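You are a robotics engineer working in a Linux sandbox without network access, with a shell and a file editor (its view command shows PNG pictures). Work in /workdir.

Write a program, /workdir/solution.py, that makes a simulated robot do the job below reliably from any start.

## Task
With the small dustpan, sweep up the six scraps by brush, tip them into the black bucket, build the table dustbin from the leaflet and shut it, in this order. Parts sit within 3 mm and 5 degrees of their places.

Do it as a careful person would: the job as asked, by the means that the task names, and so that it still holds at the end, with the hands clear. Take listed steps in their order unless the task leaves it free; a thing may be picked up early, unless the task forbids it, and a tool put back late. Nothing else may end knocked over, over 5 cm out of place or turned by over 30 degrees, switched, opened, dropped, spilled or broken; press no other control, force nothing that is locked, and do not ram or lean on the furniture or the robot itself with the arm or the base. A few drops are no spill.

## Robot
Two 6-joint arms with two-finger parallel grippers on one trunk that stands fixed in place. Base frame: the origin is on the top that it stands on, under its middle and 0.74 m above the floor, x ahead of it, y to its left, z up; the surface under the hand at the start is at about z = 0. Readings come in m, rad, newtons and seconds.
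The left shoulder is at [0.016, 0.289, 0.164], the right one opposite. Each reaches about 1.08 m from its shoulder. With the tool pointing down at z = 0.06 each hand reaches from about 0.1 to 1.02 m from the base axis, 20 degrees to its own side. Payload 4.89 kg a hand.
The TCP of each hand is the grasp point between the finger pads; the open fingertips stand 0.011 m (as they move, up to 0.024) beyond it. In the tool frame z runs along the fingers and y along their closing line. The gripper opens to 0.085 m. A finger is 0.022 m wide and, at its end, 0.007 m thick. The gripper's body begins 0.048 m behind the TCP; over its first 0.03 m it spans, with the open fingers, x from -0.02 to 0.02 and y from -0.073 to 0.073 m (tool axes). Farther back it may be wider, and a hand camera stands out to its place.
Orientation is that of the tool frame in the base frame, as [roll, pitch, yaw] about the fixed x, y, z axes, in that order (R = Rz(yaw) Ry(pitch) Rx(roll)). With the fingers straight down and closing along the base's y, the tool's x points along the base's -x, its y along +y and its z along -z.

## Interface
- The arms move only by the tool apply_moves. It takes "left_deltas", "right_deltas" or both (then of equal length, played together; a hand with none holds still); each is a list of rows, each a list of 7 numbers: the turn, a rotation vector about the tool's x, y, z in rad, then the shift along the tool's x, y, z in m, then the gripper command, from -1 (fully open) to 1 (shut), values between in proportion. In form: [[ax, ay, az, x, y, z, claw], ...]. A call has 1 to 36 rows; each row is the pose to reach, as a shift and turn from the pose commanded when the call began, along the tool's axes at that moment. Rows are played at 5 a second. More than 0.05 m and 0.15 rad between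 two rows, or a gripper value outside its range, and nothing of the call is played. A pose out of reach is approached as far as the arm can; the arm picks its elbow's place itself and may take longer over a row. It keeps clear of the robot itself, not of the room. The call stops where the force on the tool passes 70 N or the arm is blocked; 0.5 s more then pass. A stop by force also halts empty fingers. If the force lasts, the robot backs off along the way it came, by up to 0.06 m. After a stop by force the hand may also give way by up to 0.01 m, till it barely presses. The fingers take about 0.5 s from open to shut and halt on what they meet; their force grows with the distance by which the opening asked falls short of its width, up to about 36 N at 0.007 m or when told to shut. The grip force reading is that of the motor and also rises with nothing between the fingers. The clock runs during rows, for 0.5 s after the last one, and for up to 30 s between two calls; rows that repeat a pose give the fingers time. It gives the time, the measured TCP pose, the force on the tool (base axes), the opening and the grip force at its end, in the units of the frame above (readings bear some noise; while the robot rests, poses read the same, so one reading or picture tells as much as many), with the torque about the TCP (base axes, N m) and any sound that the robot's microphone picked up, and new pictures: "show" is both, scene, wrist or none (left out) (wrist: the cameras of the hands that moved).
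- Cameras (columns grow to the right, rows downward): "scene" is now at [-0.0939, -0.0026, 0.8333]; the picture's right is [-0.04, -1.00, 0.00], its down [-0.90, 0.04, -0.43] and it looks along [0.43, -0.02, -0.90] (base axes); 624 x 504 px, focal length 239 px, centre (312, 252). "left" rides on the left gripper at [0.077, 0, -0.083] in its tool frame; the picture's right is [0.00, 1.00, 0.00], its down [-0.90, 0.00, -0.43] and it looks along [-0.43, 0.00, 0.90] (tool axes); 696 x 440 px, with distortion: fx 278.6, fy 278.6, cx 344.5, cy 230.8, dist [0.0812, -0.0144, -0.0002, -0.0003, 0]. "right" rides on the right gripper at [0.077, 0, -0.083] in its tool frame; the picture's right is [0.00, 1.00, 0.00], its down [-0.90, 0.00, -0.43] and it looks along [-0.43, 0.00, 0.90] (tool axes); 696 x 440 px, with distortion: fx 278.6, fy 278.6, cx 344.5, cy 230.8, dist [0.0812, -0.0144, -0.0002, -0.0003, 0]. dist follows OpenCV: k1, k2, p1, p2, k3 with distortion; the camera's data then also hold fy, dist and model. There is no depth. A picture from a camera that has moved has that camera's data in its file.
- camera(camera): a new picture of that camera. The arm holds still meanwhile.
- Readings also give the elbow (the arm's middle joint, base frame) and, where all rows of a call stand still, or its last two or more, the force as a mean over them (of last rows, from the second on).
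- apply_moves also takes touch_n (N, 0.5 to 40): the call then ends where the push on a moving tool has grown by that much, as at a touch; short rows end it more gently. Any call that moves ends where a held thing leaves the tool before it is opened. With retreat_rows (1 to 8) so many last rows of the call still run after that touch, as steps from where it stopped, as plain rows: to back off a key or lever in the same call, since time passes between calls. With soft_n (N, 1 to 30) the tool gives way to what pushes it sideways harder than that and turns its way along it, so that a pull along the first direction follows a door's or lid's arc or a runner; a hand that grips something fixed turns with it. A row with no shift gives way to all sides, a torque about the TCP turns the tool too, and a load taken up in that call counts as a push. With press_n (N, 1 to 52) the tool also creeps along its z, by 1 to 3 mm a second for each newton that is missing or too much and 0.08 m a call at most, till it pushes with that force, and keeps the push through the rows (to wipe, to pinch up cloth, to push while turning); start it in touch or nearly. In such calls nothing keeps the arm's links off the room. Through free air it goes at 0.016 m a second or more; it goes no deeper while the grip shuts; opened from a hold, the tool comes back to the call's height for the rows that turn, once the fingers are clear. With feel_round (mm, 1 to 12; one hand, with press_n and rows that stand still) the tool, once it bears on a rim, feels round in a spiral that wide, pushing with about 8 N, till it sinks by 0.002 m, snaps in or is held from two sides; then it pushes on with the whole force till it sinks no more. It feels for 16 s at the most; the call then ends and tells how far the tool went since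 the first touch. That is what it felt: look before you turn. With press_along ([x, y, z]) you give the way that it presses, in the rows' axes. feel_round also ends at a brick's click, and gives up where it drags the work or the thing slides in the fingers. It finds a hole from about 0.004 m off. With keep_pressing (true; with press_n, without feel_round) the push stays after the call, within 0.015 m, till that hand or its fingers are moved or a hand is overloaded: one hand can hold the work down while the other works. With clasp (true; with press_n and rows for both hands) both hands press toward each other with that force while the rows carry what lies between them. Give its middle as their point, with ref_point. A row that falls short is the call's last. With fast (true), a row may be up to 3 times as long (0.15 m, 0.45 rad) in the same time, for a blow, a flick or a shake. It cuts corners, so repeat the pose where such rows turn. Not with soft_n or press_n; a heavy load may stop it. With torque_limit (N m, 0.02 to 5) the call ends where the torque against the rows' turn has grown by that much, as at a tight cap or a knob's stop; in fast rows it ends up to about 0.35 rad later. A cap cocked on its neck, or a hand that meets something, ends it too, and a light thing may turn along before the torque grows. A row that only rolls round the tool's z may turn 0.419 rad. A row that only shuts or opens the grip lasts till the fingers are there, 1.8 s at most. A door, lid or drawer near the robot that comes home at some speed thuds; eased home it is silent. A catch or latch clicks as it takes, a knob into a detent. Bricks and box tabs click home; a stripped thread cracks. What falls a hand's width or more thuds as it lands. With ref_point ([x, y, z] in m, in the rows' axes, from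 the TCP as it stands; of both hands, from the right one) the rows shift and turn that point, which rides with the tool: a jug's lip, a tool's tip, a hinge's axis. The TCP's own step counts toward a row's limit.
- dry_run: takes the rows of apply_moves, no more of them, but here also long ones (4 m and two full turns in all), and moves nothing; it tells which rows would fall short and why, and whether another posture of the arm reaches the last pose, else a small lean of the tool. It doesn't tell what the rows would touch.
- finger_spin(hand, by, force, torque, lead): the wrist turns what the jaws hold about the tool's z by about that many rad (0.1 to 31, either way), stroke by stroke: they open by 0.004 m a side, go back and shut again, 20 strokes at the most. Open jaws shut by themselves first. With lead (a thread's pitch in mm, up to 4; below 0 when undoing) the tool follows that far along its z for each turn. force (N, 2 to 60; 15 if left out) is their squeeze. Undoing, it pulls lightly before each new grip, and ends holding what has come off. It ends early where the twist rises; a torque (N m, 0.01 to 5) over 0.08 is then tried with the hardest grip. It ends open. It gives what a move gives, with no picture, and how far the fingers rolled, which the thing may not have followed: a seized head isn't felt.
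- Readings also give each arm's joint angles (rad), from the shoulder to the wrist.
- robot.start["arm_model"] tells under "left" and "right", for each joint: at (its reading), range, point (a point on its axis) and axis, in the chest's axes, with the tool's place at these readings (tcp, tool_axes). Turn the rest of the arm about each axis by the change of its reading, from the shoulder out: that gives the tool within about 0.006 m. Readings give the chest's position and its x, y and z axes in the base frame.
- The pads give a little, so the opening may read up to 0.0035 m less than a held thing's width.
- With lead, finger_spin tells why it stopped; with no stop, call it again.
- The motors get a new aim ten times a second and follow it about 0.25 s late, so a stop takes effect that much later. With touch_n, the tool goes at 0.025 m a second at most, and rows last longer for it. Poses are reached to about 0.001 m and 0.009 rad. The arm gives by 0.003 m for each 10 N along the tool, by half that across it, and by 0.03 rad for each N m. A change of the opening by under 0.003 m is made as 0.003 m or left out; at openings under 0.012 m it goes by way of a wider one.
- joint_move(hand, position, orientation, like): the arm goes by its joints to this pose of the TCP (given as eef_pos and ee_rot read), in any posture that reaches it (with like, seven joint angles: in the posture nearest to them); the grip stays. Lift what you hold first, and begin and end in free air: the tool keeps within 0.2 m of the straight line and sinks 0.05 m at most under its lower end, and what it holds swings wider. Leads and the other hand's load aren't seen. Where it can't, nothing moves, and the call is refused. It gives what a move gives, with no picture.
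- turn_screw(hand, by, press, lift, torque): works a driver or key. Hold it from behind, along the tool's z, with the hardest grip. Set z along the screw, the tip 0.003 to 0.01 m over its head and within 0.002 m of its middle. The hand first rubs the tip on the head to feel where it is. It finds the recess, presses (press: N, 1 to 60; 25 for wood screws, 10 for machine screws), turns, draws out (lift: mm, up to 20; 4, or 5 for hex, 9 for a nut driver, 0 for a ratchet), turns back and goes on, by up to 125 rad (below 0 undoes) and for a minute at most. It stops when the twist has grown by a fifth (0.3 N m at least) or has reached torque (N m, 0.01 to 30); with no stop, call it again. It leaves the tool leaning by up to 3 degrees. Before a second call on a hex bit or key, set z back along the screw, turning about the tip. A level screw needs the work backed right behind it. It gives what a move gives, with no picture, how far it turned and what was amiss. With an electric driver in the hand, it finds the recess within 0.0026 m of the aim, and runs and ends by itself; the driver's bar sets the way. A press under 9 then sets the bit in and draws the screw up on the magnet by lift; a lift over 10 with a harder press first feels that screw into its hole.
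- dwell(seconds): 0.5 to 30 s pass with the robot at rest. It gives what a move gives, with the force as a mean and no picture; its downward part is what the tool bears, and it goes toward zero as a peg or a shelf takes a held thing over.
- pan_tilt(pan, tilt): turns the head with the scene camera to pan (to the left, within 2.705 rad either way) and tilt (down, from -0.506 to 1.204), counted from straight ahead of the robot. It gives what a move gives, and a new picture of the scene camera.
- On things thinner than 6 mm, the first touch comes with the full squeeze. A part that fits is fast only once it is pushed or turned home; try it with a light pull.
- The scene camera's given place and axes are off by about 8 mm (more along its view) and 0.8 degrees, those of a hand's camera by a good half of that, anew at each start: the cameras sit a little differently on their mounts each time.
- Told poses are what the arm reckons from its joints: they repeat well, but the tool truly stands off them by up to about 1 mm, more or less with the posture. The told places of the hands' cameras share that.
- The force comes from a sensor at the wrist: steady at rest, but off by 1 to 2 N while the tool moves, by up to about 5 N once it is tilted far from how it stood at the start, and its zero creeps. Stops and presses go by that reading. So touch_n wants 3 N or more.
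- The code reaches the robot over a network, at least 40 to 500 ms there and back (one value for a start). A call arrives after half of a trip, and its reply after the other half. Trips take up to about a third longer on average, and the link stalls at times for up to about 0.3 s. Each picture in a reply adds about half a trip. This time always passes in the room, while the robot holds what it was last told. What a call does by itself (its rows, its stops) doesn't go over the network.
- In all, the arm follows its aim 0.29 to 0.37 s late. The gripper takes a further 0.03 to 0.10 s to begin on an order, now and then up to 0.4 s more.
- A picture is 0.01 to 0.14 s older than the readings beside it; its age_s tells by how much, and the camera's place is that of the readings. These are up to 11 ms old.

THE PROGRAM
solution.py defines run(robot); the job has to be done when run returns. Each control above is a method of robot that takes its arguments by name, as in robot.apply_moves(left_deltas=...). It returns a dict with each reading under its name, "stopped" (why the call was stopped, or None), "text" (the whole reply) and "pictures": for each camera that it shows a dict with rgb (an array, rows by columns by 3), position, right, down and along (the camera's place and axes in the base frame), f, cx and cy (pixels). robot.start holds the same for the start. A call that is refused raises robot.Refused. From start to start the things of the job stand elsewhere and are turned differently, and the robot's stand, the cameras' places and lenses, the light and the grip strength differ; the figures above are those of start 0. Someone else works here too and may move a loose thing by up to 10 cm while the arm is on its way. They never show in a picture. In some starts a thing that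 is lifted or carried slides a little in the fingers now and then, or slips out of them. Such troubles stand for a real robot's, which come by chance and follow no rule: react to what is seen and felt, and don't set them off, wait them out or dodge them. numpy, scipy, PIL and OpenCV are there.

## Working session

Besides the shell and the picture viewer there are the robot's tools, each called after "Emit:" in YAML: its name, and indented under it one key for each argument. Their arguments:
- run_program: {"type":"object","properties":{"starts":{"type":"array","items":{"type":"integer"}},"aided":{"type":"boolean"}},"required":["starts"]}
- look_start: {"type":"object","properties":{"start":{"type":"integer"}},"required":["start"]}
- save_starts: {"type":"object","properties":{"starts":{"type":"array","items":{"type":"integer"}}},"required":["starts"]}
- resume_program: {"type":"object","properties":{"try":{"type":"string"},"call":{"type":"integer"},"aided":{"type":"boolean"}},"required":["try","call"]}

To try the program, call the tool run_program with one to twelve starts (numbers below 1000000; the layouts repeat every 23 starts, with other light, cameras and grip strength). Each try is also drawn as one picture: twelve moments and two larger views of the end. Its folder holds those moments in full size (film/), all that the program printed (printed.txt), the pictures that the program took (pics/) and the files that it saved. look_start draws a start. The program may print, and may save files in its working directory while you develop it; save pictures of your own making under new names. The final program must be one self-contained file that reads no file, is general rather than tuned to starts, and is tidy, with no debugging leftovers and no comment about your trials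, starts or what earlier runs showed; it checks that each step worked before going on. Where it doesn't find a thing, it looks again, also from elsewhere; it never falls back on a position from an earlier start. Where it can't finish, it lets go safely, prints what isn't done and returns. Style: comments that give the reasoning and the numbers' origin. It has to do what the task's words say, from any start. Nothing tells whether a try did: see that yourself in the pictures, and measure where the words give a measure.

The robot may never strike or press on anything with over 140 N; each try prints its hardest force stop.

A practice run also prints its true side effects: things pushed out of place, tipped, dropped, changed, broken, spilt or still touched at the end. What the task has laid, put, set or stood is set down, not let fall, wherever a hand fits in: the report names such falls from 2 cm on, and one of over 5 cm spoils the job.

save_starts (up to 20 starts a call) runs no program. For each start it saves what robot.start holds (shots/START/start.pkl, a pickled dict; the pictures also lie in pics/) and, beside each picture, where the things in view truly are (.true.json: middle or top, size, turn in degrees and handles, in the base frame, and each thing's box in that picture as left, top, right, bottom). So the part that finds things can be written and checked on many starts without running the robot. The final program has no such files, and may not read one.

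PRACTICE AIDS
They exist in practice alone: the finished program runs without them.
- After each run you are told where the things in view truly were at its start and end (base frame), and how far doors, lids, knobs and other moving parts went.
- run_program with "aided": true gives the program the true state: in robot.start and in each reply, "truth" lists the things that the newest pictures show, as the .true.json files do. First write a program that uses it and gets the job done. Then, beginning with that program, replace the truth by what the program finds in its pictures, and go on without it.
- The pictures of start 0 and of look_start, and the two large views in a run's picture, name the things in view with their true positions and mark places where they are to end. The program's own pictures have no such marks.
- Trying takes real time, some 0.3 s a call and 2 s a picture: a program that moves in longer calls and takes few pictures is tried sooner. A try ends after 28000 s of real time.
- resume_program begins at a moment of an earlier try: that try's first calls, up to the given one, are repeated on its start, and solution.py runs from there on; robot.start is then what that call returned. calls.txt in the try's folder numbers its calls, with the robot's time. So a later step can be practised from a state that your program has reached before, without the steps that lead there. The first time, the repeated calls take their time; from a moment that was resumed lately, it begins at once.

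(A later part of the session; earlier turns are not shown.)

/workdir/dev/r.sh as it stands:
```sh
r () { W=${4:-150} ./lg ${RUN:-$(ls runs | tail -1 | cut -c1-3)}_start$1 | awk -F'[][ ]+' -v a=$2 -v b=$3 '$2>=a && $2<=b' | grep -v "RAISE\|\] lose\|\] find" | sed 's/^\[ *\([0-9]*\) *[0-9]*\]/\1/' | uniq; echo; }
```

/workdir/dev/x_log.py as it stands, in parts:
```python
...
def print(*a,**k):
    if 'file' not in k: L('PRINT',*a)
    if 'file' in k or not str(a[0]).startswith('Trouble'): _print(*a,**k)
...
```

```bash
cd /workdir; . dev/r.sh; RUN=065 r 57 700 1790 170 | grep -v "hold brush\|feel right\|feel left\|stroke True\|fu brush" | cut -c1-150 | head -120; ls runs/065_start57 runs/065_start57/film | head -70
```

```text
735 fu pan pic114 0.60/859 d[-0.1 0.1 0. ] 0.0deg (153.9 -217.9 17.7 y107 t8.6) 
735 scraps pic 114 [(-69, -112), (-50, -76), (-61, -199)]
771 fu pan pic118 0.58/866 d[2.1 0.7 0. ] 0.2deg (155.9 -217.0 17.7 y107 t8.6) 
771 scraps pic 118 [(-70, -109), (-50, -74), (-62, -197)]
807 fu pan pic122 0.59/862 d[-0.1 -0. 0. ] 0.0deg (155.7 -217.1 17.7 y107 t8.6) 
807 scraps pic 122 [(-70, -109), (-51, -74), (-63, -197)]
842 fu pan pic126 NOT 0.30/856 d[0. 0. 0.] 0.0deg (155.7 -217.1 17.7 y107 t8.6) 
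865 locate pan 0.63 (121.4 -222.6 12.1 y113 t5.7) 
865 scraps pic 130 [(-89, -139), (-66, -104), (-87, -226)]
865 put_back brush
865 put right to(435.6 -291.7 0.0 y-10 t0.0)
884 set_up 0.0
884 bring pan
884 close_on pan <right w3 c3.51 at[54. 62. 41.] lean30>
889 fu pan pic134 0.54/288 d[-0.2 -0.7 0. ] 0.0deg (121.2 -223.3 12.1 y113 t5.7) 
893 fu pan pic135 0.48/146 d[ 1.1 0.4 -0.2] 0.2deg (122.3 -222.8 11.7 y113 t5.4) 
895 hold pan pic136 0.55/117 0.61/117 d[ 0.1 0.2 -0.6] r[-0.6 0.6 0.1] (122.8 -223.0 38.6 y113 t6.0) 
895 put right to(193.5 -231.9 0.0 y90 t0.0)
899 hold pan pic137 0.60/117 0.59/117 d[-0.2 0.1 -0.2] r[-0.1 -0.3 0. ] (192.9 -231.3 23.1 y90 t1.1) 
905 fu pan pic138 0.52/318 d[-9.4 -0.8 0. ] 3.2deg (183.9 -237.4 -0.0 y87 t0.0) 
905 brush_in 0.0
905 close_on brush <right w34 c0.33 at[-3. 0. 55.] lean15>
934 fu pan pic144 NOT 0.33/857 d[0. 0. 0.] 0.0deg (183.9 -237.4 -0.0 y87 t0.0) 
960 locate pan 0.65 (186.0 -236.9 24.7 y88 t13.5) 
960 scraps pic 148 [(-7, -88), (-2, -51), (29, -168)]
993 fu pan pic152 0.63/886 d[0.2 0.1 0. ] 0.1deg (186.2 -236.7 24.7 y88 t13.5) 
993 scraps pic 152 [(-7, -89), (-3, -50), (28, -168)]
1025 fu pan pic156 0.63/907 d[0.1 0. 0. ] 0.0deg (186.4 -236.7 24.7 y88 t13.5) 
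1025 scraps pic 156 [(-7, -89), (-3, -50), (28, -168)]
1057 fu pan pic160 0.42/881 d[-8.1 2. 0. ] 4.8deg (178.3 -227.5 24.7 y92 t13.5) 
1057 scraps pic 160 [(-25, -96), (-17, -57), (4, -177)]
1064 PRINT Trouble: the brush has slid down in the fingers.
1071 brush_in 0.25
1089 locate brush 0.57 (459.5 -295.6 0.0 y-6 t0.0) 
1089 close_on brush <right w34 c0.41 at[-3. 0. 55.] lean15>
1120 fu pan pic171 0.43/914 d[-3.7 0.4 0. ] 0.5deg (174.7 -227.9 24.7 y92 t13.5) 
1120 scraps pic 171 [(-24, -100), (-16, -59), (8, -181)]
1152 fu pan pic175 0.49/910 d[-4.5 -0. 0. ] 0.8deg (170.1 -229.1 24.7 y91 t13.5) 
1152 scraps pic 175 [(-22, -105), (-14, -66), (10, -185)]
1185 fu pan pic179 0.47/934 d[ 2.9 -0. 0. ] 0.3deg (173.0 -228.7 24.7 y91 t13.5) 
1185 scraps pic 179 [(-22, -102), (-15, -63), (8, -182)]
1218 fu pan pic183 0.47/921 d[-0. -0. 0.] 0.1deg (173.0 -228.5 24.7 y92 t13.5) 
1218 scraps pic 183 [(-23, -102), (-16, -62), (8, -183)]
1250 fu pan pic187 0.48/916 d[-2.8 0.1 0. ] 0.4deg (170.2 -229.0 24.7 y91 t13.5) 
1250 scraps pic 187 [(-21, -105), (-15, -64), (11, -185)]
1282 fu pan pic191 0.47/923 d[ 0.1 -0.2 0. ] 0.2deg (170.3 -228.8 24.7 y91 t13.5) 
1282 scraps pic 191 [(-23, -104), (-16, -64), (9, -185)]
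1313 fu pan pic195 0.48/922 d[-0.2 0.1 0. ] 0.2deg (170.1 -229.1 24.7 y91 t13.5) 
1313 scraps pic 195 [(-22, -105), (-15, -64), (10, -185)]
1348 fu pan pic199 0.44/933 d[2.8 0. 0. ] 0.1deg (172.8 -228.9 24.7 y91 t13.5) 
1348 scraps pic 199 [(-23, -104), (-16, -61), (9, -182)]
1380 fu pan pic203 0.50/914 d[-2.8 0. 0. ] 0.2deg (170.0 -229.1 24.7 y91 t13.5) 
1380 scraps pic 203 [(-22, -105), (-15, -64), (10, -186)]
1414 fu pan pic207 0.47/923 d[ 0.2 -0.2 0. ] 0.1deg (170.2 -229.1 24.7 y91 t13.5) 
1414 scraps pic 207 [(-21, -104), (-14, -66), (9, -185)]
1428 put_back brush
1428 put right to(435.6 -291.7 0.0 y-10 t0.0)
1438 set_up 0.0
1438 bring pan
1438 close_on pan <left w18 c0.78 at[ 0. 120. 44.] lean0>
1446 fu pan pic211 0.51/287 d[1.8 0.1 0. ] 0.6deg (171.9 -228.1 24.7 y92 t13.5) 
1450 fu pan pic212 0.40/261 d[-1.2 -0.3 0.1] 0.7deg (170.7 -227.1 25.2 y93 t13.7) 
1452 hold pan pic213 0.86/179 0.86/179 d[ 0.3 -0.2 0.3] r[-0. -0.1 -0. ] (170.9 -226.6 50.1 y93 t13.6) 
1452 put left to(231.3 -183.5 0.0 y45 t0.0)
1457 hold pan pic214 0.77/179 0.77/179 d[0.4 0. 0.2] r[-0. 0.1 -0.1] (231.8 -183.8 25.5 y45 t0.1) 
1463 fu pan pic215 0.64/287 d[ 1.8 -3.1 0. ] 1.0deg (232.0 -187.5 0.0 y44 t0.0) 
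1463 brush_in 0.0
1463 close_on brush <right w34 c0.38 at[-3. 0. 55.] lean15>
1494 STOPPED stopped in row 7 (right hand): the held thing left the tool; the commanded pose is now the measured one
1494 PRINT Trouble: the right hand stopped in row 7 (right hand): the held thing left the tool; the commanded pose is now the measured one.
1494 brush_in 0.25
1511 locate brush 0.56 (387.4 -368.9 0.0 y45 t0.0) 
1511 fallen brush pic 224 0.62 (387.3 -367.8 0.8 y-135 t1.4) 11s
1511 close_on brush <right w34 c0.40 at[ 3. 0. 55.] lean15>
1536 fu pan pic230 0.59/731 d[ 0.4 -0.5 0. ] 0.1deg (232.6 -188.0 0.0 y44 t0.0) 
1536 scraps pic 230 [(-5, -72), (-30, -44), (-88, 37), (77, -112)]
1573 fu pan pic234 0.55/783 d[-2.3 2.5 0. ] 2.7deg (227.4 -188.2 0.0 y41 t0.0) 
1573 scraps pic 234 [(-72, -26), (-87, 30), (-34, -89)]
1573 stroke False
1573 put_back brush
1573 put right to(435.6 -291.7 0.0 y-10 t0.0)
1586 set_up 0.0
1586 bring pan
1586 close_on pan <right w18 c0.25 at[ 0. 120. 44.] lean0>
1591 fu pan pic237 0.61/289 d[-0.4 2.8 0. ] 0.1deg (227.1 -185.2 0.0 y42 t0.0) 
1595 fu pan pic238 0.47/251 d[-0.2 -0.5 0. ] 0.2deg (226.8 -185.8 0.1 y41 t0.2) 
1597 hold pan pic239 0.82/195 0.82/195 d[ 0.1 -0.1 0.1] r[ 0.1 -0.1 -0. ] (226.6 -186.0 25.1 y41 t0.2) 
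1597 put right to(307.9 -328.8 0.0 y-135 t0.0)
1603 hold pan pic240 0.73/195 0.74/195 d[0. 0.1 0.3] r[ 0.3 -0.1 0. ] (308.8 -329.1 25.2 y-135 t0.1) 
1609 fu pan pic241 0.60/291 d[-0.6 -0.6 0. ] 0.3deg (306.9 -329.7 -0.0 y-135 t0.0) 
1609 brush_in 0.0
1609 close_on brush <right w34 c0.37 at[-3. 0. 55.] lean15>
1642 fu pan pic247 0.61/879 d[-4.9 1.6 0. ] 0.2deg (302.1 -328.0 -0.0 y-135 t0.0) 
1642 scraps pic 247 [(26, -132), (37, -186), (-6, -65)]
1678 fu pan pic251 0.61/857 d[-0.3 0.2 0. ] 0.0deg (301.9 -327.7 -0.0 y-135 t0.0) 
1678 scraps pic 251 []
1678 put_back brush
1678 put right to(435.6 -291.7 0.0 y-10 t0.0)
1693 scan
1739 scraps pic 265 [(9, -259)]
1739 set_up 0.0
1739 bring pan
1739 close_on pan <right w18 c0.30 at[ 0. 123. 44.] lean15>
1744 fu pan pic266 0.61/321 d[ 3.9 -0.2 0. ] 0.2deg (305.6 -328.2 -0.0 y-135 t0.0) 
1746 fu pan pic267 0.60/321 d[-0.3 0.1 0. ] 0.0deg (305.2 -328.1 -0.0 y-135 t0.0) 
1750 fu pan pic268 0.52/305 d[-0.3 0.4 -0.3] 0.1deg (305.8 -327.1 -0.7 y-135 t0.3) 
1752 hold pan pic269 0.78/273 0.79/273 d[-0.2 -0.1 0.3] r[-0. -0.1 0. ] (305.8 -327.9 24.1 y-135 t0.3) 
1752 put right to(57.3 -246.1 0.0 y-75 t0.0)
1758 hold pan pic270 0.72/273 0.72/273 d[ 0.1 -0.2 0.4] r[-0.2 -0. -0. ] (57.0 -246.0 25.0 y-75 t0.1) 
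1764 fu pan pic271 0.58/321 d[0.2 0.1 0. ] 0.2deg (57.6 -246.3 0.0 y-75 t0.0) 
1764 brush_in 0.0
1764 close_on brush <right w34 c0.46 at[-3. 0. 55.] lean15>
1790 fu pan pic277 0.60/849 d[-1.4 -1.4 0. ] 0.2deg (56.1 -247.4 0.0 y-75 t0.0) 
1790 scraps pic 277 [(0, -52)]

runs/065_start57:
at1064_stroke.pkl
at1494_travel.pkl
at1569_travel.pkl
at1931_travel.pkl
at1938_tip.pkl
at1942_close_on.pkl
at2038_travel.pkl
at2072_travel.pkl
at2187_travel.pkl
at2262_close_on.pkl
at2295_close_on.pkl
at2345_travel.pkl
at2386_close_on.pkl
at2436_travel.pkl
at2477_close_on.pkl
at2522_travel.pkl
at2577_travel.pkl
at2618_close_on.pkl
at265_stroke.pkl
at2660_travel.pkl
at2709_travel.pkl
at2736_find.pkl
at2781_travel.pkl
at2835_travel.pkl
at2890_close_on.pkl
at2932_travel.pkl
at2981_travel.pkl
at3016_close_on.pkl
at3060_travel.pkl
at3071_travel.pkl
at607_stroke.pkl
at88_travel.pkl
calls.txt
film
film.png
log.txt
looks.pkl
pics
printed.txt
snap1.pkl
snap2.pkl
snap3.pkl
solution.py

runs/065_start57/film:
00_0s.png
01_73s.png
02_307s.png
03_586s.png
04_991s.png
05_1499s.png
06_2054s.png
07_3121s.png
08_3648s.png
09_4258s.png
10_5238s.png
11_6012s.png
```

```bash
cd /workdir/dev; cat crop.py | head -40; python3 crop.py 065_start57 0.45 32,200,-200,0 33,200,-200,0 34,200,-200,0 42,200,-200,0 43,200,-200,0 44,200,-200,0
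```

```text
# crop.py RUN size x y z pic... : crops round a world point
import sys,glob,cv2,numpy as np
sys.path.insert(0,'/workdir/dev')
from lk import *
run=sys.argv[1]; S=float(sys.argv[2]); L=looks(run); ims=[]
for a in sys.argv[3:]:
    n,*p=a.split(','); v=view_of(L[int(n)])[0]
    if p: pt=np.array(list(map(float,p))+[0])[:3]/1000
    c=v.pixels(pt); r=S/norm(v.camera[:3,3]-pt)*280/2
    M=np.array([[150/r,0,150-c[0]*150/r],[0,150/r,150-c[1]*150/r]])
    im=cv2.warpAffine(v.rgb[...,::-1].copy(),M,(300,300),flags=cv2.INTER_CUBIC); cv2.putText(im,n,(3,14),0,0.5,(0,255,255),1); ims.append(im)
ims+=[0*ims[0]]*(-len(ims)%4 if len(ims)>4 else 0)
cv2.imwrite('/workdir/pics/t.png',np.vstack([np.hstack(ims[i:i+4]) for i in range(0,len(ims),4)]))
```

View /workdir/pics/t.png

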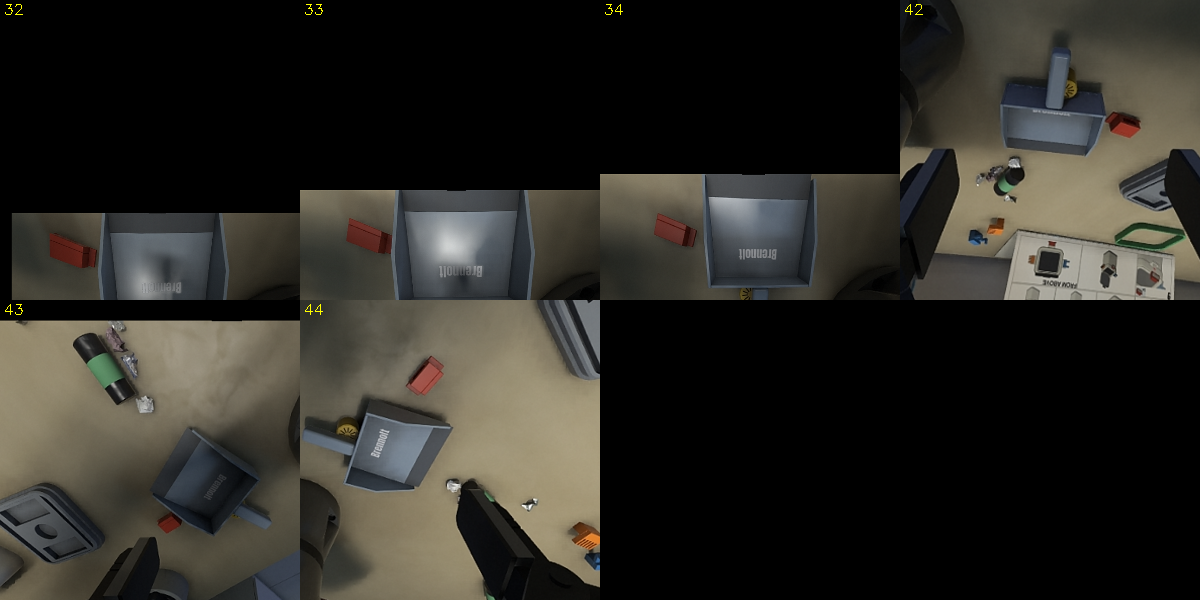

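```bash
cd /workdir; sed -n 140,166p runs/065_start57/calls.txt | cut -c1-260; grep -n "^\[ *1[45][0-9] \|^\[ *16[0-3] " runs/065_start57/log.txt | cut -c1-220; python3 -c "
import cv2,numpy as np
ims=[cv2.imread('runs/065_start57/film/'+n) for n in ['00_0s.png','01_73s.png','02_307s.png','03_586s.png']]
print(ims[0].shape)
ims=[cv2.resize(i,(640,int(640*i.shape[0]/i.shape[1]))) for i in ims]
cv2.imwrite('pics/t.png',np.vstack([np.hstack(ims[:2]),np.hstack(ims[2:])]))"
```

```text
140 284.9 s camera
141 287.2 s apply_moves
142 287.3 s camera
143 290.1 s dry_run
144 292.1 s apply_moves
145 294.8 s apply_moves
146 296.0 s apply_moves
147 301.6 s apply_moves
148 302.7 s apply_moves
149 303.2 s dry_run
150 306.6 s apply_moves
151 307.8 s apply_moves
152 307.9 s dry_run
153 315.1 s apply_moves
154 316.4 s apply_moves
155 316.8 s camera
156 319.1 s apply_moves
157 319.4 s camera
158 321.3 s apply_moves
159 322.9 s apply_moves
160 323.9 s apply_moves
161 325.5 s apply_moves
162 328.0 s apply_moves
163 328.2 s camera
164 329.2 s dry_run
165 334.4 s apply_moves
166 335.6 s apply_moves
50:[ 140   285]    fu pan pic30 0.50/258 d[ 0.2 -0.  -0.3] 0.6deg (159.5 -468.0 0.0 y-66 t0.1) 
51:[ 142   287]   hold pan pic31 0.83/202 0.83/202  d[-0.1 -0.5  0.3] r[ 0.5 -0.5 -0.2] (160.6 -468.0 20.9 y-66 t1.3) 
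52:[ 142   287]   put left to(168.6 -216.9 0.0 y105 t0.0)
53:[ 155   316]    hold pan pic32 0.21/202 0.76/202 SLID d[-2.4  0.5  9.3] r[  1.2 -10.9  -0.6] (163.7 -220.0 7.2 y105 t10.1) 
54:[ 157   319]    hold pan pic33 0.75/202 0.76/202  d[ 0.1  0.2 -0.4] r[-0.1  0.3  0. ] (166.3 -218.4 23.0 y105 t0.6) 
55:[ 159   323]    feel left True left [-0.3 -1.1 -5.2] F [1. 0. 2.]
56:[ 163   328]   fu pan pic34 0.33/338 d[-6.9 -2.8  0. ] 1.7deg (162.3 -222.1 -0.0 y103 t0.0) 
57:[ 163   328] brush_in 0.0
58:[ 163   328]  close_on brush <right w34 c0.33 at[-3.  0. 55.] lean15>
(400, 640, 3)
```

View /workdir/pics/t.png

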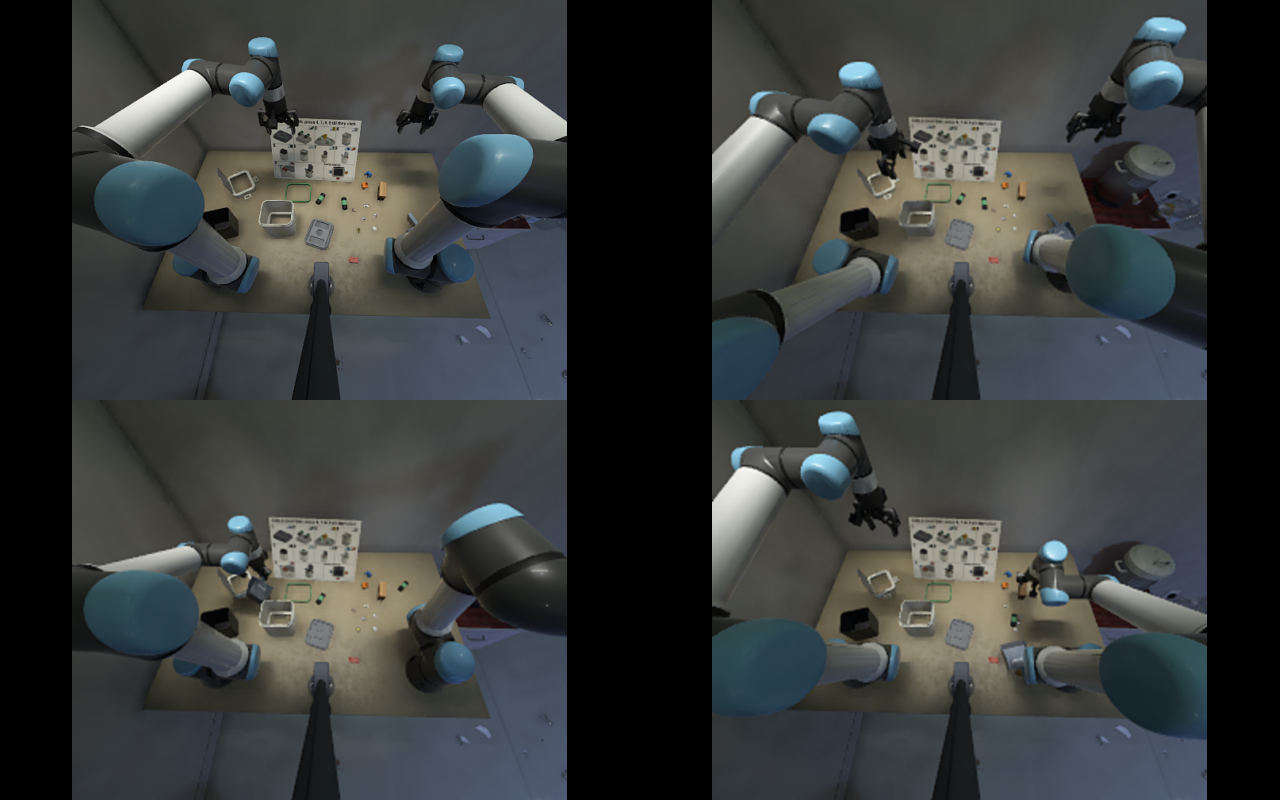

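```bash
cd /workdir; cat src/60_mover.py
```

```text
# ---------------------------------------------------------------------------------------
# Finding the way.
# ---------------------------------------------------------------------------------------

# Room that is kept free. A hand at work moves slowly and has just looked; under way it lags
# and cuts corners. The robot itself refuses to bring a hand within 35 mm of its own links.
WORK, TRANSIT, OWN_ROOM, ARMS_APART = 0.0012, 0.012, 0.038, 0.035
# The arm's balls are rough and need more. In turn: up to the fourth joint; the wrist's housings; and the last
# four balls, which lie on the tool's axis. The forearm's end stands out by 69 mm round the fourth joint.
ARM_ROOM, BULGE_ROOM = np.repeat([0.011, 0.014, 0.006], [32, 7, 4]), 0.034
WAITING = {"right": shift(0.42, -0.40, 0.38) @ DOWN, "left": shift(0.45, 0.27, 0.38) @ DOWN}
MARKS = np.array([(0, 0, 0), (0.077, 0, -0.083), (0, 0, -HAND_LENGTH)])      # the TCP, the camera and the wrist


def lean_of(poses):
    """How far a tool leans from straight down."""
    return np.arccos(np.clip(-poses[..., 2, 2], -1, 1))


class Mover(Rig):
    """Moves the arms clear of the things, of the robot and of each other."""

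    def __init__(self, robot):
        super().__init__(robot)
        self.things = []
        self.barred = {hand: np.zeros((0, *MARKS.shape)) for hand in HANDS}      # the marks of poses that the robot refused
        self.trail = collections.deque(maxlen=6)      # the last paths, each with the hand that went along it

    def named(self, name):
        return next(thing for thing in self.things if thing.name == name)

    def others(self, *things):
        """All things but these and their riders."""
        group = [member for thing in things if thing for member in thing.group()]
        return [thing for thing in self.things if thing not in group]

    def load_points(self, hand):
        return apply(inverse(self.pose(hand)), self.load[hand].points()) if self.load[hand] else NO_LOAD

    def balls(self, hand, poses=None):
        """The figure of an arm with its present opening and load; by default, as it stands."""
        return figure(hand, self.pose(hand)[None] if poses is None else poses, self.gap(hand), self.load_points(hand))

    def slack(self, hand, poses, gaps, things, spare, load=NO_LOAD, other_arm=None):
        """By how much each tool pose (rows) keeps more than the room due, for each ball of the
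        robot and each other limit (columns). The other arm counts by the balls given, or else
        by its fixed column."""
        balls = figure(hand, poses, gaps, load)
        arm, hands, loads = balls[:, ARM_BALLS], balls[:, HAND_BALLS], balls[:, LOAD_BALLS]
        if other_arm is None:
            other_arm = self.balls(OTHER[hand])[0, COLUMN]

        def room(some, within, near=things):
            return np.minimum(distance_to(near, some[..., :3], within), some[..., 2]) - some[..., 3]

        # It is the flat face of the forearm's end that comes near the walls.
        bulge = room(balls[:, BULGE_BALLS], 0.095, [thing for thing in things if thing.name != "table"]) - BULGE_ROOM - spare
        # A small load is not carried over a deep thing, from which it could not be got out again.
        small = len(load) and norm(np.ptp(load, axis=0)) < 0.125
        mouths = [thing.room(loads[..., :3]).min(1) - spare / 2 for thing in things if small and thing.name in ("bucket", "shell")]
        # The balls round the gripper's body and links are rougher than those of the pads, and a load may sag.
        rough = np.minimum(HAND[:, 5] - HAND[:, 5].min(), 0.003)
        return np.column_stack([
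            room(arm, 0.095) - ARM_ROOM - spare, room(hands, 0.06) - spare - rough, room(loads, 0.03) - 1.7 * spare,
            bulge, 0.1 * joints(hand, poses)[1], *mouths,
            ball_gaps(hands, balls[:, LOWER_ARM]) - OWN_ROOM, ball_gaps(hands, balls[:, FOREARM_BALLS]) - 0.015,
            ball_gaps(balls[:, WRIST_BALLS], balls[:, LOWER_ARM]) - 0.02, ball_gaps(loads, balls[:, :WRIST_BALLS.start]) - 0.015,
            ball_gaps(balls[:, ARM_BALLS.start:], MAST) - 0.018, ball_gaps(balls[:, FOREARM_BALLS.stop:LOAD_BALLS.start], TRUNK),
            self.off_barred(hand, poses), ball_gaps(balls[:, ARM_BALLS.start:], other_arm) - ARMS_APART])

    def off_barred(self, hand, poses):
        return norm(carried(poses, MARKS)[:, None] - self.barred[hand]).max(2).min(1, initial=1.0) - 0.05

    def route(self, hand, start, goal, gap, things, load=NO_LOAD, other_arm=None, careful=False):
        """Legs that lead from start to goal, or None. The hand rises no higher than it must; to be
        careful with a load, it may also go round what is tall, and rise or sink only near the higher end."""
        def check(poses):
            return self.slack(hand, poses, gap, things, TRANSIT, load, other_arm)

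        ends = np.stack([start, goal])
        tight = check(ends)
        if self.slack(hand, ends[1:], gap, things, 0, load, other_arm).min() < -0.002:
            return None

        def free(poses):
            # Where an end is in a tight spot, the room is won back as the hand gets away from it.
            away = [0.1 * norm(poses[:, :2, 3] - end[:2, 3]) + 0.01 * norm(rotvec(inverse(end) @ poses)) for end in ends]
            due = np.minimum(np.minimum(tight[0] + away[0][:, None], tight[1] + away[1][:, None]), 0) - 0.0007
            return (check(poses) >= due).all()

        def swung(a, b):
            for winding in (0, 1, -1):
                poses = swing(hand, a, b, winding)
                if joints(hand, poses)[1].min() > min(joints(hand, ends)[1].min(), 0) - 0.02 and free(poses[::4]) and free(poses):
                    return poses
            return None

        def by_way_of(via):
            a, b = ([pose for pose in top if pose[2, 3] <= via[2, 3] or pose is top[0]][-1] for top in tops)
            first, second = raised(via, a[2, 3]), raised(via, b[2, 3])
            if free(line(first, second, 0.015)) and (there := swung(a, first)) is not None and (back := swung(second, b)) is not None:
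                return [line(start, a), there, line(first, second), back, line(b, goal)]
            return None

        if apart(start, goal)[0] < 0.05 and apart(start, goal)[1] < 0.3 and free(line(start, goal, 0.008)):
            return [line(start, goal)]
        tops, floor = [[start], [goal]], ends[:, 2, 3].min()      # tops: the poses straight above the ends that can be reached
        for height in np.arange(floor, 0.48, 0.03):
            for top in tops:
                if top[-1][2, 3] < height < top[-1][2, 3] + 0.031 and free(line(top[-1], raised(top[-1], height), 0.01)):
                    top.append(raised(top[-1], height))
            a, b = tops[0][-1], tops[1][-1]
            if height < max(a[2, 3], b[2, 3]) + 1e-6 and (across := swung(a, b)) is not None:
                legs = [line(start, a), across, line(b, goal)]
                break
        else:
            legs = next(filter(None, map(by_way_of, self.vias(hand, ends, check, (0.2, 0.5)))), None)
        if careful and legs:
            bar = 0.7 * self.risk(np.concatenate([[start], *legs]), load, things)
            for other in filter(None, map(by_way_of, self.vias(hand, ends, check, (floor, floor + 0.1), lambda via: self.risk(
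                    lines([start, raised(via, start[2, 3]), raised(via, goal[2, 3]), goal]), load, things) / bar, 1))):
                if self.risk(np.concatenate([[start], *other]), load, things) < bar:
                    return other
        return legs

    def vias(self, hand, ends, check, heights, cost=None, limit=np.inf):
        """Free poses for a detour, drawn at random between two heights: the cheapest first, by default the nearest."""
        vias = np.array([shift(*RANDOM.uniform((0.1, -0.65, heights[0]), (0.65, 0.65, heights[1])) - end[:3, 3]) @ end for end in [*ends] * 200])
        vias[:, :3, :3] = Rotation.from_rotvec(RANDOM.uniform(-1.3, 1.3, (len(vias), 1)) ** 3 * UP).as_matrix() @ vias[:, :3, :3]
        vias = vias[joints(hand, vias)[1] > 0.1]
        vias = vias[check(vias).min(1) > 0] if len(vias) else vias
        costs = np.array([cost(via) if cost else norm(via[:3, 3] - ends[:, :3, 3]).sum() for via in vias])
        vias = vias[np.argsort(costs)[:(costs < limit).sum()]]
        # The best ones are much alike, so ever fewer are tried as they get worse.
        return vias[np.unique((np.linspace(0, 1, 40, endpoint=False) ** 2 * len(vias)).astype(int))[:len(vias)]]

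    def risk(self, path, load, things):
        """What a load risks along a path, should it slip out: from on high it bounces far, on another
        thing it tumbles, and beside the table it is lost."""
        points = carried(path, load[::1 + len(load) // 40])
        middle, height = points.mean(1), points[..., 2].min(1)
        over = np.any([norm(middle[:, :2] - thing.middle()[:2]) < thing.shape.radius for thing in things if 0.04 < thing.shape.radius < 0.2], 0)
        off = np.clip(1 - inland(self.named("table").pose, middle) / 0.1, 0, 1)
        steps = inverse(path[:-1]) @ path[1:]
        return ((0.04 + height) ** 2 + 0.02 * over + 0.2 * off)[1:] @ np.maximum(norm(steps[:, :3, 3]), 0.3 * norm(rotvec(steps)))

    def parkings(self, hand, busy):
        """Distinct poses, the best first, in which this arm is clear of the things and of these balls."""
        here, side, load = self.pose(hand), MIRROR[hand], self.load[hand]
        # A load is best kept a hand's width over the table.
        low = [here[2, 3] - load.lowest() + 0.07] if load else []
        poses = [raised(here, height) for height in (0.25, 0.35)]
        for bearing, reach, height in itertools.product(np.arange(-140, 70, 20) * DEG, (0.3, 0.42, 0.55), (*low, 0.25, 0.38, 0.5)):
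            place = (SHOULDER * (1, 1, 0) + (reach * math.cos(bearing), reach * math.sin(bearing), height)) * side
            if load:
                poses += [shift(*place) @ turn(z=yaw) @ shift(*-here[:3, 3]) @ here for yaw in (-1, 0, 1)]
            else:
                poses.append(shift(*place) @ turn(z=bearing * side[1]) @ DOWN)
        poses = np.array(poses)
        poses = poses[joints(hand, poses)[1] > 0]
        poses = poses[self.slack(hand, poses, self.gap(hand), self.others(load), TRANSIT, self.load_points(hand),
                                 self.balls(OTHER[hand])[0]).min(1) > 0]
        gaps = np.array([ball_gaps(balls, busy) for balls in self.balls(hand, poses)[:, ARM_BALLS.start:]])
        # An arm that waits on its own side is least likely to be in the way again.
        cost = 0.5 * norm(poses[:, :3, 3] - here[:3, 3]) + norm(poses[:, :3, 3] - WAITING[hand][:3, 3]) - 3 * np.minimum(gaps, 0.15)
        if load:
            cost += 4 * poses[:, 2, 3] + 2 * (inland(self.named("table").pose, poses[:, :3, 3]) < 0.08)
        found = []
        for i in np.argsort(cost):
            if (gaps[i] > ARMS_APART and len(found) < (12 if load else 8)
                    and all(norm(carried(poses[i] - pose[None], MARKS)).max() > 0.09 for pose in found)):
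                found.append(poses[i])
        return found

    def in_the_way(self, hand, busy):
        return ball_gaps(self.balls(hand)[0, ARM_BALLS.start:], busy) < ARMS_APART

    def my_route(self, hand, goal, other_arm=None):
        load = self.load[hand]
        return self.route(hand, self.pose(hand), goal, self.gap(hand), self.others(load), self.load_points(hand), other_arm, bool(load))

    def run_legs(self, hand, legs, then=()):
        """Runs the legs and returns True, unless the robot would refuse one of their poses or of
        those that come then. Such a pose is barred from later plans."""
        if sum(map(len, [*legs, then])) > 1 and (pose := self.refused(hand, np.array([*np.concatenate(legs), *then]))) is not None:
            self.barred[hand] = np.concatenate([self.barred[hand], carried(pose[None], MARKS)])
            return False
        if sum(map(len, legs)) > 1:
            self.trail.append((hand, np.concatenate([self.pose(hand)[None], *legs])))
        for leg in legs:
            if max(apart(self.pose(hand), leg[-1])) > 0.002 or len(leg) > 1:
                self.follow(hand, leg, 0.6 if self.load[hand] else 1.0)
        return True

    def make_way(self, hand, busy):
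        """Legs that take this arm out of the space of these balls: each way that there is."""
        if not self.in_the_way(hand, busy):
            yield [self.pose(hand)[None]]
        for pose in self.parkings(hand, busy):
            if legs := self.my_route(hand, pose, self.balls(OTHER[hand])[0]):
                yield legs

    def withdraw(self, hand):
        """Takes an arm to its own side. Where the arms hem each other in, they first go back the ways they came."""
        middle = np.array([(x, 0.1 * MIRROR[hand][1], z, 0.2) for x in (0.1, 0.3, 0.5) for z in (0, 0.25, 0.5)], "f4")
        while not (legs := next(self.make_way(hand, middle), [])) and self.trail:
            last, path = self.trail.pop()
            path = np.concatenate([line(self.pose(last), path[-1]), path[::-1]])
            if all(self.slack(last, poses, self.gap(last), self.others(self.load[last]), spare, self.load_points(last),
                              self.balls(OTHER[last])[0]).min() > -0.003 for poses, spare in ((path, 0), (path[-1:], TRANSIT))):
                self.follow(last, path, 0.6)
        self.run_legs(hand, legs)

    def plan(self, hand, goal, work, later):
        """Legs on which the other arm makes way, and legs for this hand to its goal; or None. Best is if the
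        other arm is clear of the shortest route and of this hand's later poses, and not only of the work."""
        other = OTHER[hand]
        if legs := self.my_route(hand, goal):
            for path in [[*legs, later]] * bool(len(later)) + [legs]:
                for aside in self.make_way(other, np.concatenate([work, thinned(self.balls(hand, np.concatenate(path)))])):
                    return aside, legs
            for aside in self.make_way(other, work):
                if legs := self.my_route(hand, goal, self.balls(other, aside[-1][-1:])[0]):
                    return aside, legs
        return None

    def travel(self, hand, goal, then=(), later=(), sight=np.zeros((0, 4), "f4"), other_stays=False):
        """Takes a hand to a pose. The other arm first makes way, also for the poses that this
        hand takes then and for the balls round a line of sight, unless it is to stay."""
        ahead = np.array([goal, *then])
        for attempt in range(4):
            if self.off_barred(hand, ahead).min() < 0:
                break
            if other_stays:
                plan = [], self.my_route(hand, goal, self.balls(OTHER[hand])[0])
            else:
                work = np.concatenate([thinned(self.balls(hand, ahead)), sight])
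                plan = self.plan(hand, goal, work, later)
                if not plan and self.my_route(hand, goal):
                    self.withdraw(hand)
                    plan = self.plan(hand, goal, work, later)
            if not plan or not plan[1]:
                if not self.load[hand] or attempt >= 2:      # detours are drawn at random, and worth more tries with a load
                    break
            elif self.run_legs(OTHER[hand], plan[0]) and self.run_legs(hand, plan[1], then):
                return
        raise NoWay(f"the {hand} hand finds no way to {goal[:3, 3].round(2)}")


def thinned(balls):
    """One list of the balls of several figures, with one ball left of all that nearly coincide."""
    balls = balls[:, ARM_BALLS.start:].reshape(-1, 4)
    balls = balls[np.argsort(-balls[:, 3], kind="stable")]
    return balls[np.unique(np.rint(balls[:, :3] / 0.02), axis=0, return_index=True)[1]] + np.float32((0, 0, 0, 0.008))
```

```bash
cd /workdir; cat src/62_watcher.py; sed -n 1,153p src/20_body.py | grep -n -A32 "^def arm_balls"
```

```text
# ---------------------------------------------------------------------------------------
# Looking.
# ---------------------------------------------------------------------------------------

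# The first pictures: the camera's place, its heading and its lean from straight down (degrees).
# The hands stay above the 0.27 m of the leaflet, and the arms' low shoulders swing little.
SURVEY = {"right": [(0.30, -0.36, 0.42, 0, 10), (0.36, -0.10, 0.40, 0, 45), (0.36, -0.20, 0.42, 80, 20),
                    (0.42, -0.08, 0.42, 160, 15), (0.30, 0.05, 0.40, -80, 20), (0.22, -0.12, 0.36, 0, 5)],
          "left": [(0.32, 0.24, 0.42, 0, 10), (0.36, 0.10, 0.40, 0, 45), (0.36, 0.20, 0.42, -80, 20),
                   (0.42, 0.12, 0.42, -160, 15), (0.32, 0.14, 0.42, 80, 25), (0.22, 0.08, 0.40, 0, 5)]}
WHOLE_TABLE = ((0.3, 0), (1.1, 1.8), 0.003)
# Shares of a thing's edges met in a picture: a right pose has 0.4 to 0.9, a wrong one up to
# 0.35 after a search, and about 0.1 where the thing is gone.
SURE, FOUND, THERE, GONE = 0.42, 0.35, 0.28, 0.14
ON_TABLE = (0.004, 0.004, 0, 0, 0, 0.07)      # the doubt about a thing that was seen from afar
ON_BIN = (0.001, 0.001, 0, 0, 0, 0.008)       # and about the bin: the arms differ by that much


def camera_pose(picture):
    pose = shift(*picture["position"])
    pose[:3, :3] = Rotation.from_matrix(np.column_stack([picture[axis] for axis in ("right", "down", "along")])).as_matrix()
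    return pose


class Watcher(Mover):
    """Finds the things with the hands' cameras, and notices when one is no longer in its place."""

    def __init__(self, robot):
        super().__init__(robot)
        self.mount = {hand: inverse(self.pose(hand)) @ camera_pose(robot.start["pictures"][hand]) for hand in HANDS}
        self.mount_error = {hand: np.eye(4) for hand in HANDS}
        self.table = None
        self.missing = []      # things that have to be looked for before they are touched
        self.inspected = []    # small things of which it is known which way up they lie
        self.dropped = {}      # things that have left the fingers, each with poses that it may have now

    def lose(self, thing):
        if thing not in self.missing:
            self.missing.append(thing)
        if thing in self.inspected:
            self.inspected.remove(thing)

    def in_sight(self, *without):
        """The things that may hide others."""
        return self.others(self.table, *without)

    def camera_at(self, hand, x, y, z, heading, lean):
        """The tool pose that puts its camera at a place, leaning from straight down toward the heading."""
        return flat(x, y, heading, z) @ turn(y=-lean) @ DOWN @ turn(z=math.pi / 2) @ inverse(self.mount[hand])

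    def look(self, hand):
        picture = self.robot.camera(camera=hand)["pictures"][hand]
        told = camera_pose(picture)
        fingers = Thing("fingers", gripper_shape(self.gap(hand)), told @ inverse(self.mount[hand]))
        body = np.concatenate([MAST, self.balls(hand)[0, :WRIST_BALLS.start], self.balls(OTHER[hand])[0, :LOAD_BALLS.start]])
        view = View(picture, told @ self.mount_error[hand], fingers, body)
        if not self.load[hand]:
            self.review(view)
        return view

    def review(self, view):
        """Notes the loose things, or the bin, that a picture should show well and does not."""
        for thing in self.others(*self.load.values(), *self.missing):
            if (thing.loose or thing.name == "plinth") and norm(thing.middle() - view.camera[:3, 3]) < 0.4:
                pose = thing.pose.copy()
                share, count = fit(thing, [view], self.in_sight(), ON_TABLE, rounds=1)
                thing.put(pose)
                if share < GONE and count > 0.2 * max(len(part.shape.points) for part in thing.group()):
                    self.lose(thing)

    def follow_up(self, thing, views, doubt, frame=None, least=THERE):
        """Corrects a thing's pose by new pictures. Returns whether they show it near where it was."""
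        pose = thing.pose.copy()
        if fit(thing, views, self.in_sight(), doubt, frame)[0] >= least:
            return True
        thing.put(pose)
        return False

    def look_at(self, point, distance, count=2, leans=(20, 35, 50)):
        """Pictures of a point, taken by the empty hands from sides as different as can be."""
        options = []
        for hand in HANDS:
            if not self.load[hand]:
                sides = list(itertools.product(np.arange(0, 360, 20) * DEG, np.array(leans) * DEG, distance + np.array([0, 0.07, 0.15])))
                rays = np.array([(math.cos(h) * math.sin(t), math.sin(h) * math.sin(t), -math.cos(t)) for h, t, _ in sides])
                eyes = point - np.array(sides)[:, 2:] * rays
                poses = np.array([self.camera_at(hand, *eye, *side[:2]) for eye, side in zip(eyes, sides)])
                for i in np.flatnonzero(self.slack(hand, poses, FULL_GAP, self.others(*self.load.values()), TRANSIT).min(1) > 0):
                    sight = np.array([(*(point + part * (eyes[i] - point)), 0.01) for part in np.linspace(0.3, 1, 6)], "f4")
                    own = np.concatenate([MAST, figure(hand, poses[i:i + 1], FULL_GAP)[0, :WRIST_BALLS.start]])
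                    blocked = hidden(sight[:1, :3] * 0.5 + point * 0.5, eyes[i], self.in_sight(*self.load.values()))[0]
                    cost = 4 * sides[i][2] + 0.8 * norm(eyes[i] - SHOULDER * MIRROR[hand]) + 2 * blocked
                    if not shaded(point[None], eyes[i], own + (0, 0, 0, 0.02))[0]:
                        options.append((cost, hand, poses[i], rays[i], sight))
        views, taken, last = [], [], None
        for _ in range(count + 8):
            if len(views) == count or not options:
                break
            costs = [cost + 0.15 * apart(pose, self.pose(hand))[1] + 0.3 * (last == OTHER[hand])
                     - 1.5 * min([norm(ray - other) for other in taken], default=0) for cost, hand, pose, ray, _ in options]
            _, hand, pose, ray, sight = options.pop(int(np.argmin(costs)))
            try:
                self.travel(hand, pose, sight=sight)
            except Trouble as trouble:
                if any(self.load.values()) and not isinstance(trouble, NoWay):      # the load may have fallen
                    raise
                options = [option for option in options if option[1] != hand or apart(option[2], pose)[0] > 0.1]
                continue
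            taken.append(ray)
            self.grip(hand, FULL_GAP)
            views.append(self.look(hand))
            last = hand
        return views

    def scan(self):
        """Pictures that cover the whole table."""
        spots = apply(self.table.pose, [(x, y, 0) for y in (-0.48, -0.2, 0.1, 0.42) for x in (-0.15, 0.15)])
        return [view for spot in spots for view in self.look_at(spot, 0.38, 1, (10, 25, 40))]

    def survey(self):
        """Calibrates the cameras and finds all things. Until then, the back of the table counts as taken."""
        self.things = [Thing("unseen", Shape([Prism(400, 1600, 0, 270, x=760)]), np.eye(4))]
        for hand in HANDS:
            self.glide(hand, raised(self.pose(hand), 0.34), 1.0)
        for hand in HANDS:
            self.travel(hand, WAITING[hand], other_stays=True)
        views = []
        for hand, places in SURVEY.items():
            own = []
            for x, y, z, heading, lean in places:
                self.travel(hand, self.camera_at(hand, x, y, z, heading * DEG, lean * DEG), other_stays=True)
                own.append(self.look(hand))
            self.travel(hand, WAITING[hand], other_stays=True)
            self.mount_error[hand] = mount_error(own)
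            for view in own:
                view.camera = view.camera @ self.mount_error[hand]
            views += own
        self.take_stock(views)
        return views

    def take_stock(self, views):
        self.table = Thing("table", WALLS)
        chart = Chart(views, self.table, *WHOLE_TABLE)
        leaflet = Thing("leaflet", LEAFLET, chart.places(LEAFLET, np.eye(4), np.arange(-15, 16) * DEG, 1)[0][1])
        # The table's edges are sharp, unlike the shade on the walls behind them. The robot and the leaflet stand on it.
        tables = Chart(views, self.table, *WHOLE_TABLE, faint=0.12).places(TABLE, np.eye(4), np.arange(-6, 6.1, 0.5) * DEG, 30)
        standing = np.array([leaflet.pose[:3, 3], *(SHOULDER * MIRROR[hand] for hand in HANDS)])
        self.table.put(max((pose for _, pose in tables), key=lambda pose: inland(pose, standing).min() > 0.045))
        self.things = [self.table, leaflet]
        for name, kind in KINDS.items():
            for _ in range(2 if name == "roll" else 1):
                thing = Thing(name, kind.shape, shift(z=-1))
                if name == "collar":
                    thing.riders.append(open_lid())
                    thing.riders[0].move(thing.pose)
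                if locate(thing, chart, self.in_sight()) < SURE:
                    self.missing.append(thing)
                self.things += thing.group()
        self.inspected = [self.named("pod")]      # it stands on its foot, unless something happens to it

    def search(self, thing, views, *area):
        """Puts a thing where it suits the views of an area best, and returns the share of its edges met.
        That it does not rest plainly on the table is believed only if that suits them clearly better."""
        if not views:
            return 0.0
        others = self.in_sight(thing)
        chart = Chart([view.besides(others) for view in views], self.table, *area)
        share, pose = locate(thing, chart, others), thing.pose.copy()
        if thing.loose and (thing in self.dropped or share < SURE):
            if (fallen := locate_fallen(thing, chart, others, self.dropped.get(thing, []))) > share + 0.08:
                return fallen
            thing.put(pose)
        return share

    def find(self, thing):
        """Looks for a thing round its last known place and, failing that, all over the table."""
        best, pose = 0.0, thing.pose.copy()
        for wide, least in ((False, SURE), (True, FOUND), (True, THERE)):
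            if wide:
                self.search(thing, self.scan(), *WHOLE_TABLE)
            spot = thing.middle() * (1, 1, 0.6)
            share = self.search(thing, self.look_at(spot, 0.32, 4, (15, 30, 45)), spot[:2], 0.5, 0.003)
            if share > best + 0.04 * wide:      # a wide search has more chances to fit something else
                best, pose = share, thing.pose.copy()
            thing.put(pose)
            if best >= least:
                self.missing = [other for other in self.missing if other is not thing]
                return
        raise Trouble(f"the {thing.name} is nowhere to be seen")

    def inspect(self, thing):
        """Which way up a clip or the pod lies shows only from near by and from several sides."""
        pose, views = thing.pose.copy(), self.look_at(thing.middle(), 0.17, 3, (35, 50))
        if self.search(thing, views, thing.middle()[:2], 0.16, 0.002) < THERE:
            thing.put(pose)
            self.lose(thing)
            raise Trouble(f"the {thing.name} is not where it was")
        if thing.name == "pod":
            thing.put(max(thing.pose.copy(), thing.pose @ shift(*2 * POD.middle) @ DOWN, key=lambda pose: vented(pose, views)))
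        self.inspected.append(thing)

    def catch_up(self):
        """Finds again whatever has gone from its place."""
        for thing in list(self.missing):
            self.find(thing)


46:def arm_balls(hand, poses, angles):
47-    """Centres (pose, ball, xyz) and radii of the balls round the arm's links, base first."""
48-    q1, q2, q3 = angles[:, :1], angles[:, 1:2], angles[:, 2:3]
49-    ahead = np.concatenate([np.cos(q1), np.sin(q1), 0 * q1], 1)
50-    inward = np.cross(UP, ahead)
51-    shoulder = SHOULDER + 0 * ahead
52-    elbow = shoulder + UPPER_ARM * (np.sin(q2) * ahead + np.cos(q2) * UP)
53-    joint4 = elbow + FOREARM * (np.sin(q2 + q3) * ahead + np.cos(q2 + q3) * UP)
54-    z = poses[:, :3, 2] * MIRROR[hand]
55-    wrist = poses[:, :3, 3] * MIRROR[hand] - HAND_LENGTH * z
56-    links = ((shoulder - 0.15 * UP, shoulder + 0.02 * UP, 0.064, 4),
57-             (shoulder + 0.05 * inward, shoulder + 0.158 * inward, 0.06, 5),
58-             (shoulder + 0.138 * inward, elbow + 0.138 * inward, 0.053, 11),
59-             (elbow + 0.02 * inward, elbow + 0.147 * inward, 0.058, 4),
60-             (elbow + 0.007 * inward, joint4 + 0.007 * inward, 0.042, 10),
61-             (joint4 - 0.013 * inward, joint4 + 0.127 * inward, 0.043, 4),
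62-             (joint4 + SIDE_STEP * inward, wrist, 0.043, 3),
63-             (wrist - 0.02 * z, wrist + 0.13 * z, 0.043, 6))
64-    centres = [a[:, None] + (b - a)[:, None] * np.linspace(0, 1, n)[:, None] for a, b, _, n in links]
65-    radii = np.concatenate([np.full(n, radius) for _, _, radius, n in links])
66-    return np.concatenate(centres, 1) * MIRROR[hand], radii
67-
68-
69-def finger_balls(side):
70-    """Rows as in HAND for one finger: its pad, 22 mm wide and 7 mm thick, and the links behind
71-    the pad, which bulge outward."""
72-    pad = [(x, 0.0035, 1, -back, 1, 0.0038) for back in (0.0035, 0.009, 0.015) for x in (-0.008, -0.003, 0.003, 0.008)]
73-    links = [(0.0055, 0.006, 1, -0.024, 1, 0.006), (0.0055, 0.007, 1, -0.034, 1, 0.007), (0.010, 0.009, 1, -0.046, 1, 0.009),
74-             (0.007, 0.023, 1, -0.052, 1, 0.009), (0.007, 0.043, 0.4, -0.062, 0.5, 0.012), (0.007, 0.054, 0, -0.102, 1.5, 0.014)]
75-    return np.concatenate([pad, links, np.array(links) * (-1, 1, 1, 1, 1, 1)]) * (1, side, side, 1, 1, 1)
76-
77-
78-# Balls round the gripper's body, its camera and its fingers, in the tool frame. A row holds x,
```

```bash
cd /workdir; cat dev/st.py; . dev/r.sh; RUN=065 r 49 395 420 330 | cut -c1-330; RUN=065 r 50 1335 1352 330 | cut -c1-330; grep "^\[193[1-8] " runs/065_start57/log.txt | grep TEXT | cut -c1-420; ls runs/065_start49 runs/065_start50 | grep "^at"
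```

```text
# a Builder in the state of a recorded look
from lk import *
import fake
def state(run,pic,snap=None):
    LK=looks(run); d=LK[pic]; v,T=view_of(d); r=fake.Robot(0); j=Builder(r); j.things=T; j.table=j.named('table')
    for t in j.named('plinth').group()*bool(j.named('plinth').riders): t.loose=False
    for h in HANDS:
        p=next((LK[k]['fingers'] for k in sorted(LK,reverse=True) if k<=pic and LK[k]['hand']==h and k==pic),WAITING[h])
        r.r[h+'_eef_pos']=p[:3,3]; r.r[h+'_ee_rot']=Rotation.from_matrix(p[:3,:3]).as_euler('xyz')
    j.reading=r.r; return j,v,d

def load(run,tag):
    import lib
    f=glob.glob(f'/workdir/runs/{run}/at{tag}*.pkl')[0]; d=pickle.load(open(f,'rb'))
    T=[Thing(n,getattr(lib,s) if s else Shape([Prism(200,180,0,150)]),p) for n,s,p,_,_ in d['T']]
    def dec(x):
        if not isinstance(x,tuple): return x
        if x[0]=='@T': return T[x[1]]
        if x[0]=='@N': return getattr(lib,x[1])(*map(dec,x[2]))
        if x[0]=='@L': return (list if x[1]=='list' else tuple)(map(dec,x[2]))
        return {dec(a):dec(b) for a,b in x[1]}
    for t,(_,_,_,loose,r) in zip(T,d['T']): t.loose=loose; t.riders=dec(r)
    r=fake.Robot(0); j=fake.Job(r,0); vars(j).update(dec(d['job'])); r.r=j.reading; j.true=np.array([t.pose[:3,3] for t in j.scraps()]).reshape(-1,3)
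    for h in HANDS: r.width[h]=j.gap(h) if j.load[h] else 0
    return j,d['name'],dec(d['a']),dec(d['k'])
397 fu bucket pic68 0.76/173 d[-0.8 0.7 0. ] 0.3deg (249.2 -159.3 0.0 y-148 t0.0) 
397 close_on pan <right w18 c0.84 at[ 0. 126. 43.] lean42>
405 fu pan pic69 0.59/242 d[ 0.5 -1.5 0. ] 0.1deg (255.1 -298.0 -0.0 y-148 t0.0) 
409 fu pan pic70 0.50/96 d[ 0.5 -1.1 -0.3] 0.2deg (255.6 -299.2 -0.7 y-148 t0.4) 
411 hold pan pic71 0.73/87 0.75/87 d[-0.4 0.1 -0.2] r[-0.1 0.1 0. ] (255.7 -299.2 24.2 y-148 t0.3) 
414 PRINT LEANT the right upper arm leant on something, up to 4 N
416 hold pan pic72 0.62/87 0.68/87 d[1.6 0.2 1.5] r[ 0.4 3.8 -0.3] (255.7 -168.0 148.7 y-148 t4.6) 
416 fu bucket pic72 0.71/76 d[-1.4 2. 0. ] 2.5deg (247.8 -157.3 0.0 y-150 t0.0) 
419 HEARD thud, thud, thud, thud

1341 fu bucket pic229 0.69/144 d[-0.4 -0.9 0. ] 0.1deg (202.7 243.6 0.0 y-47 t0.0) 
1345 fu bucket pic230 0.57/124 d[-0.4 -0.7 0.2] 0.2deg (202.7 243.3 -0.0 y-47 t0.2) 
1347 hold bucket pic231 0.77/106 0.76/106 d[-0.1 1.1 1. ] r[-1.2 -0.1 -0.1] (205.6 244.9 23.1 y-47 t1.6) 
1347 put left to(240.0 220.0 0.0 y43 t0.0)
1349 PRINT LEANT the left upper arm leant on something, up to 10 N
1350 PRINT LEANT the left upper arm leant on something, up to 8 N
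1352 hold bucket pic232 0.48/106 0.74/106 SLID d[-2. 1.7 6.8] r[-1.1 -1.8 -0. ] (242.1 223.2 19.3 y43 t1.5) 

[1931  3918]   TEXT [] left (454.4 276.1 379.5 y-91 t179.6) q[ 0.02 -0.22  0.    1.68  1.47  1.57 -0.33] right (313.4 -335.6 183.4 y-33 t150.6) q[-0.32 -0.31  0.    2.21  1.4   1.46  0.15]
at197_stroke.pkl
at470_put.pkl
at794_take.pkl
at897_travel.pkl
at1140_close_on.pkl
at1786_travel.pkl
at363_travel.pkl
at403_travel.pkl
at461_stroke.pkl
at559_travel.pkl
at560_travel.pkl
at626_travel.pkl
at785_travel.pkl
```

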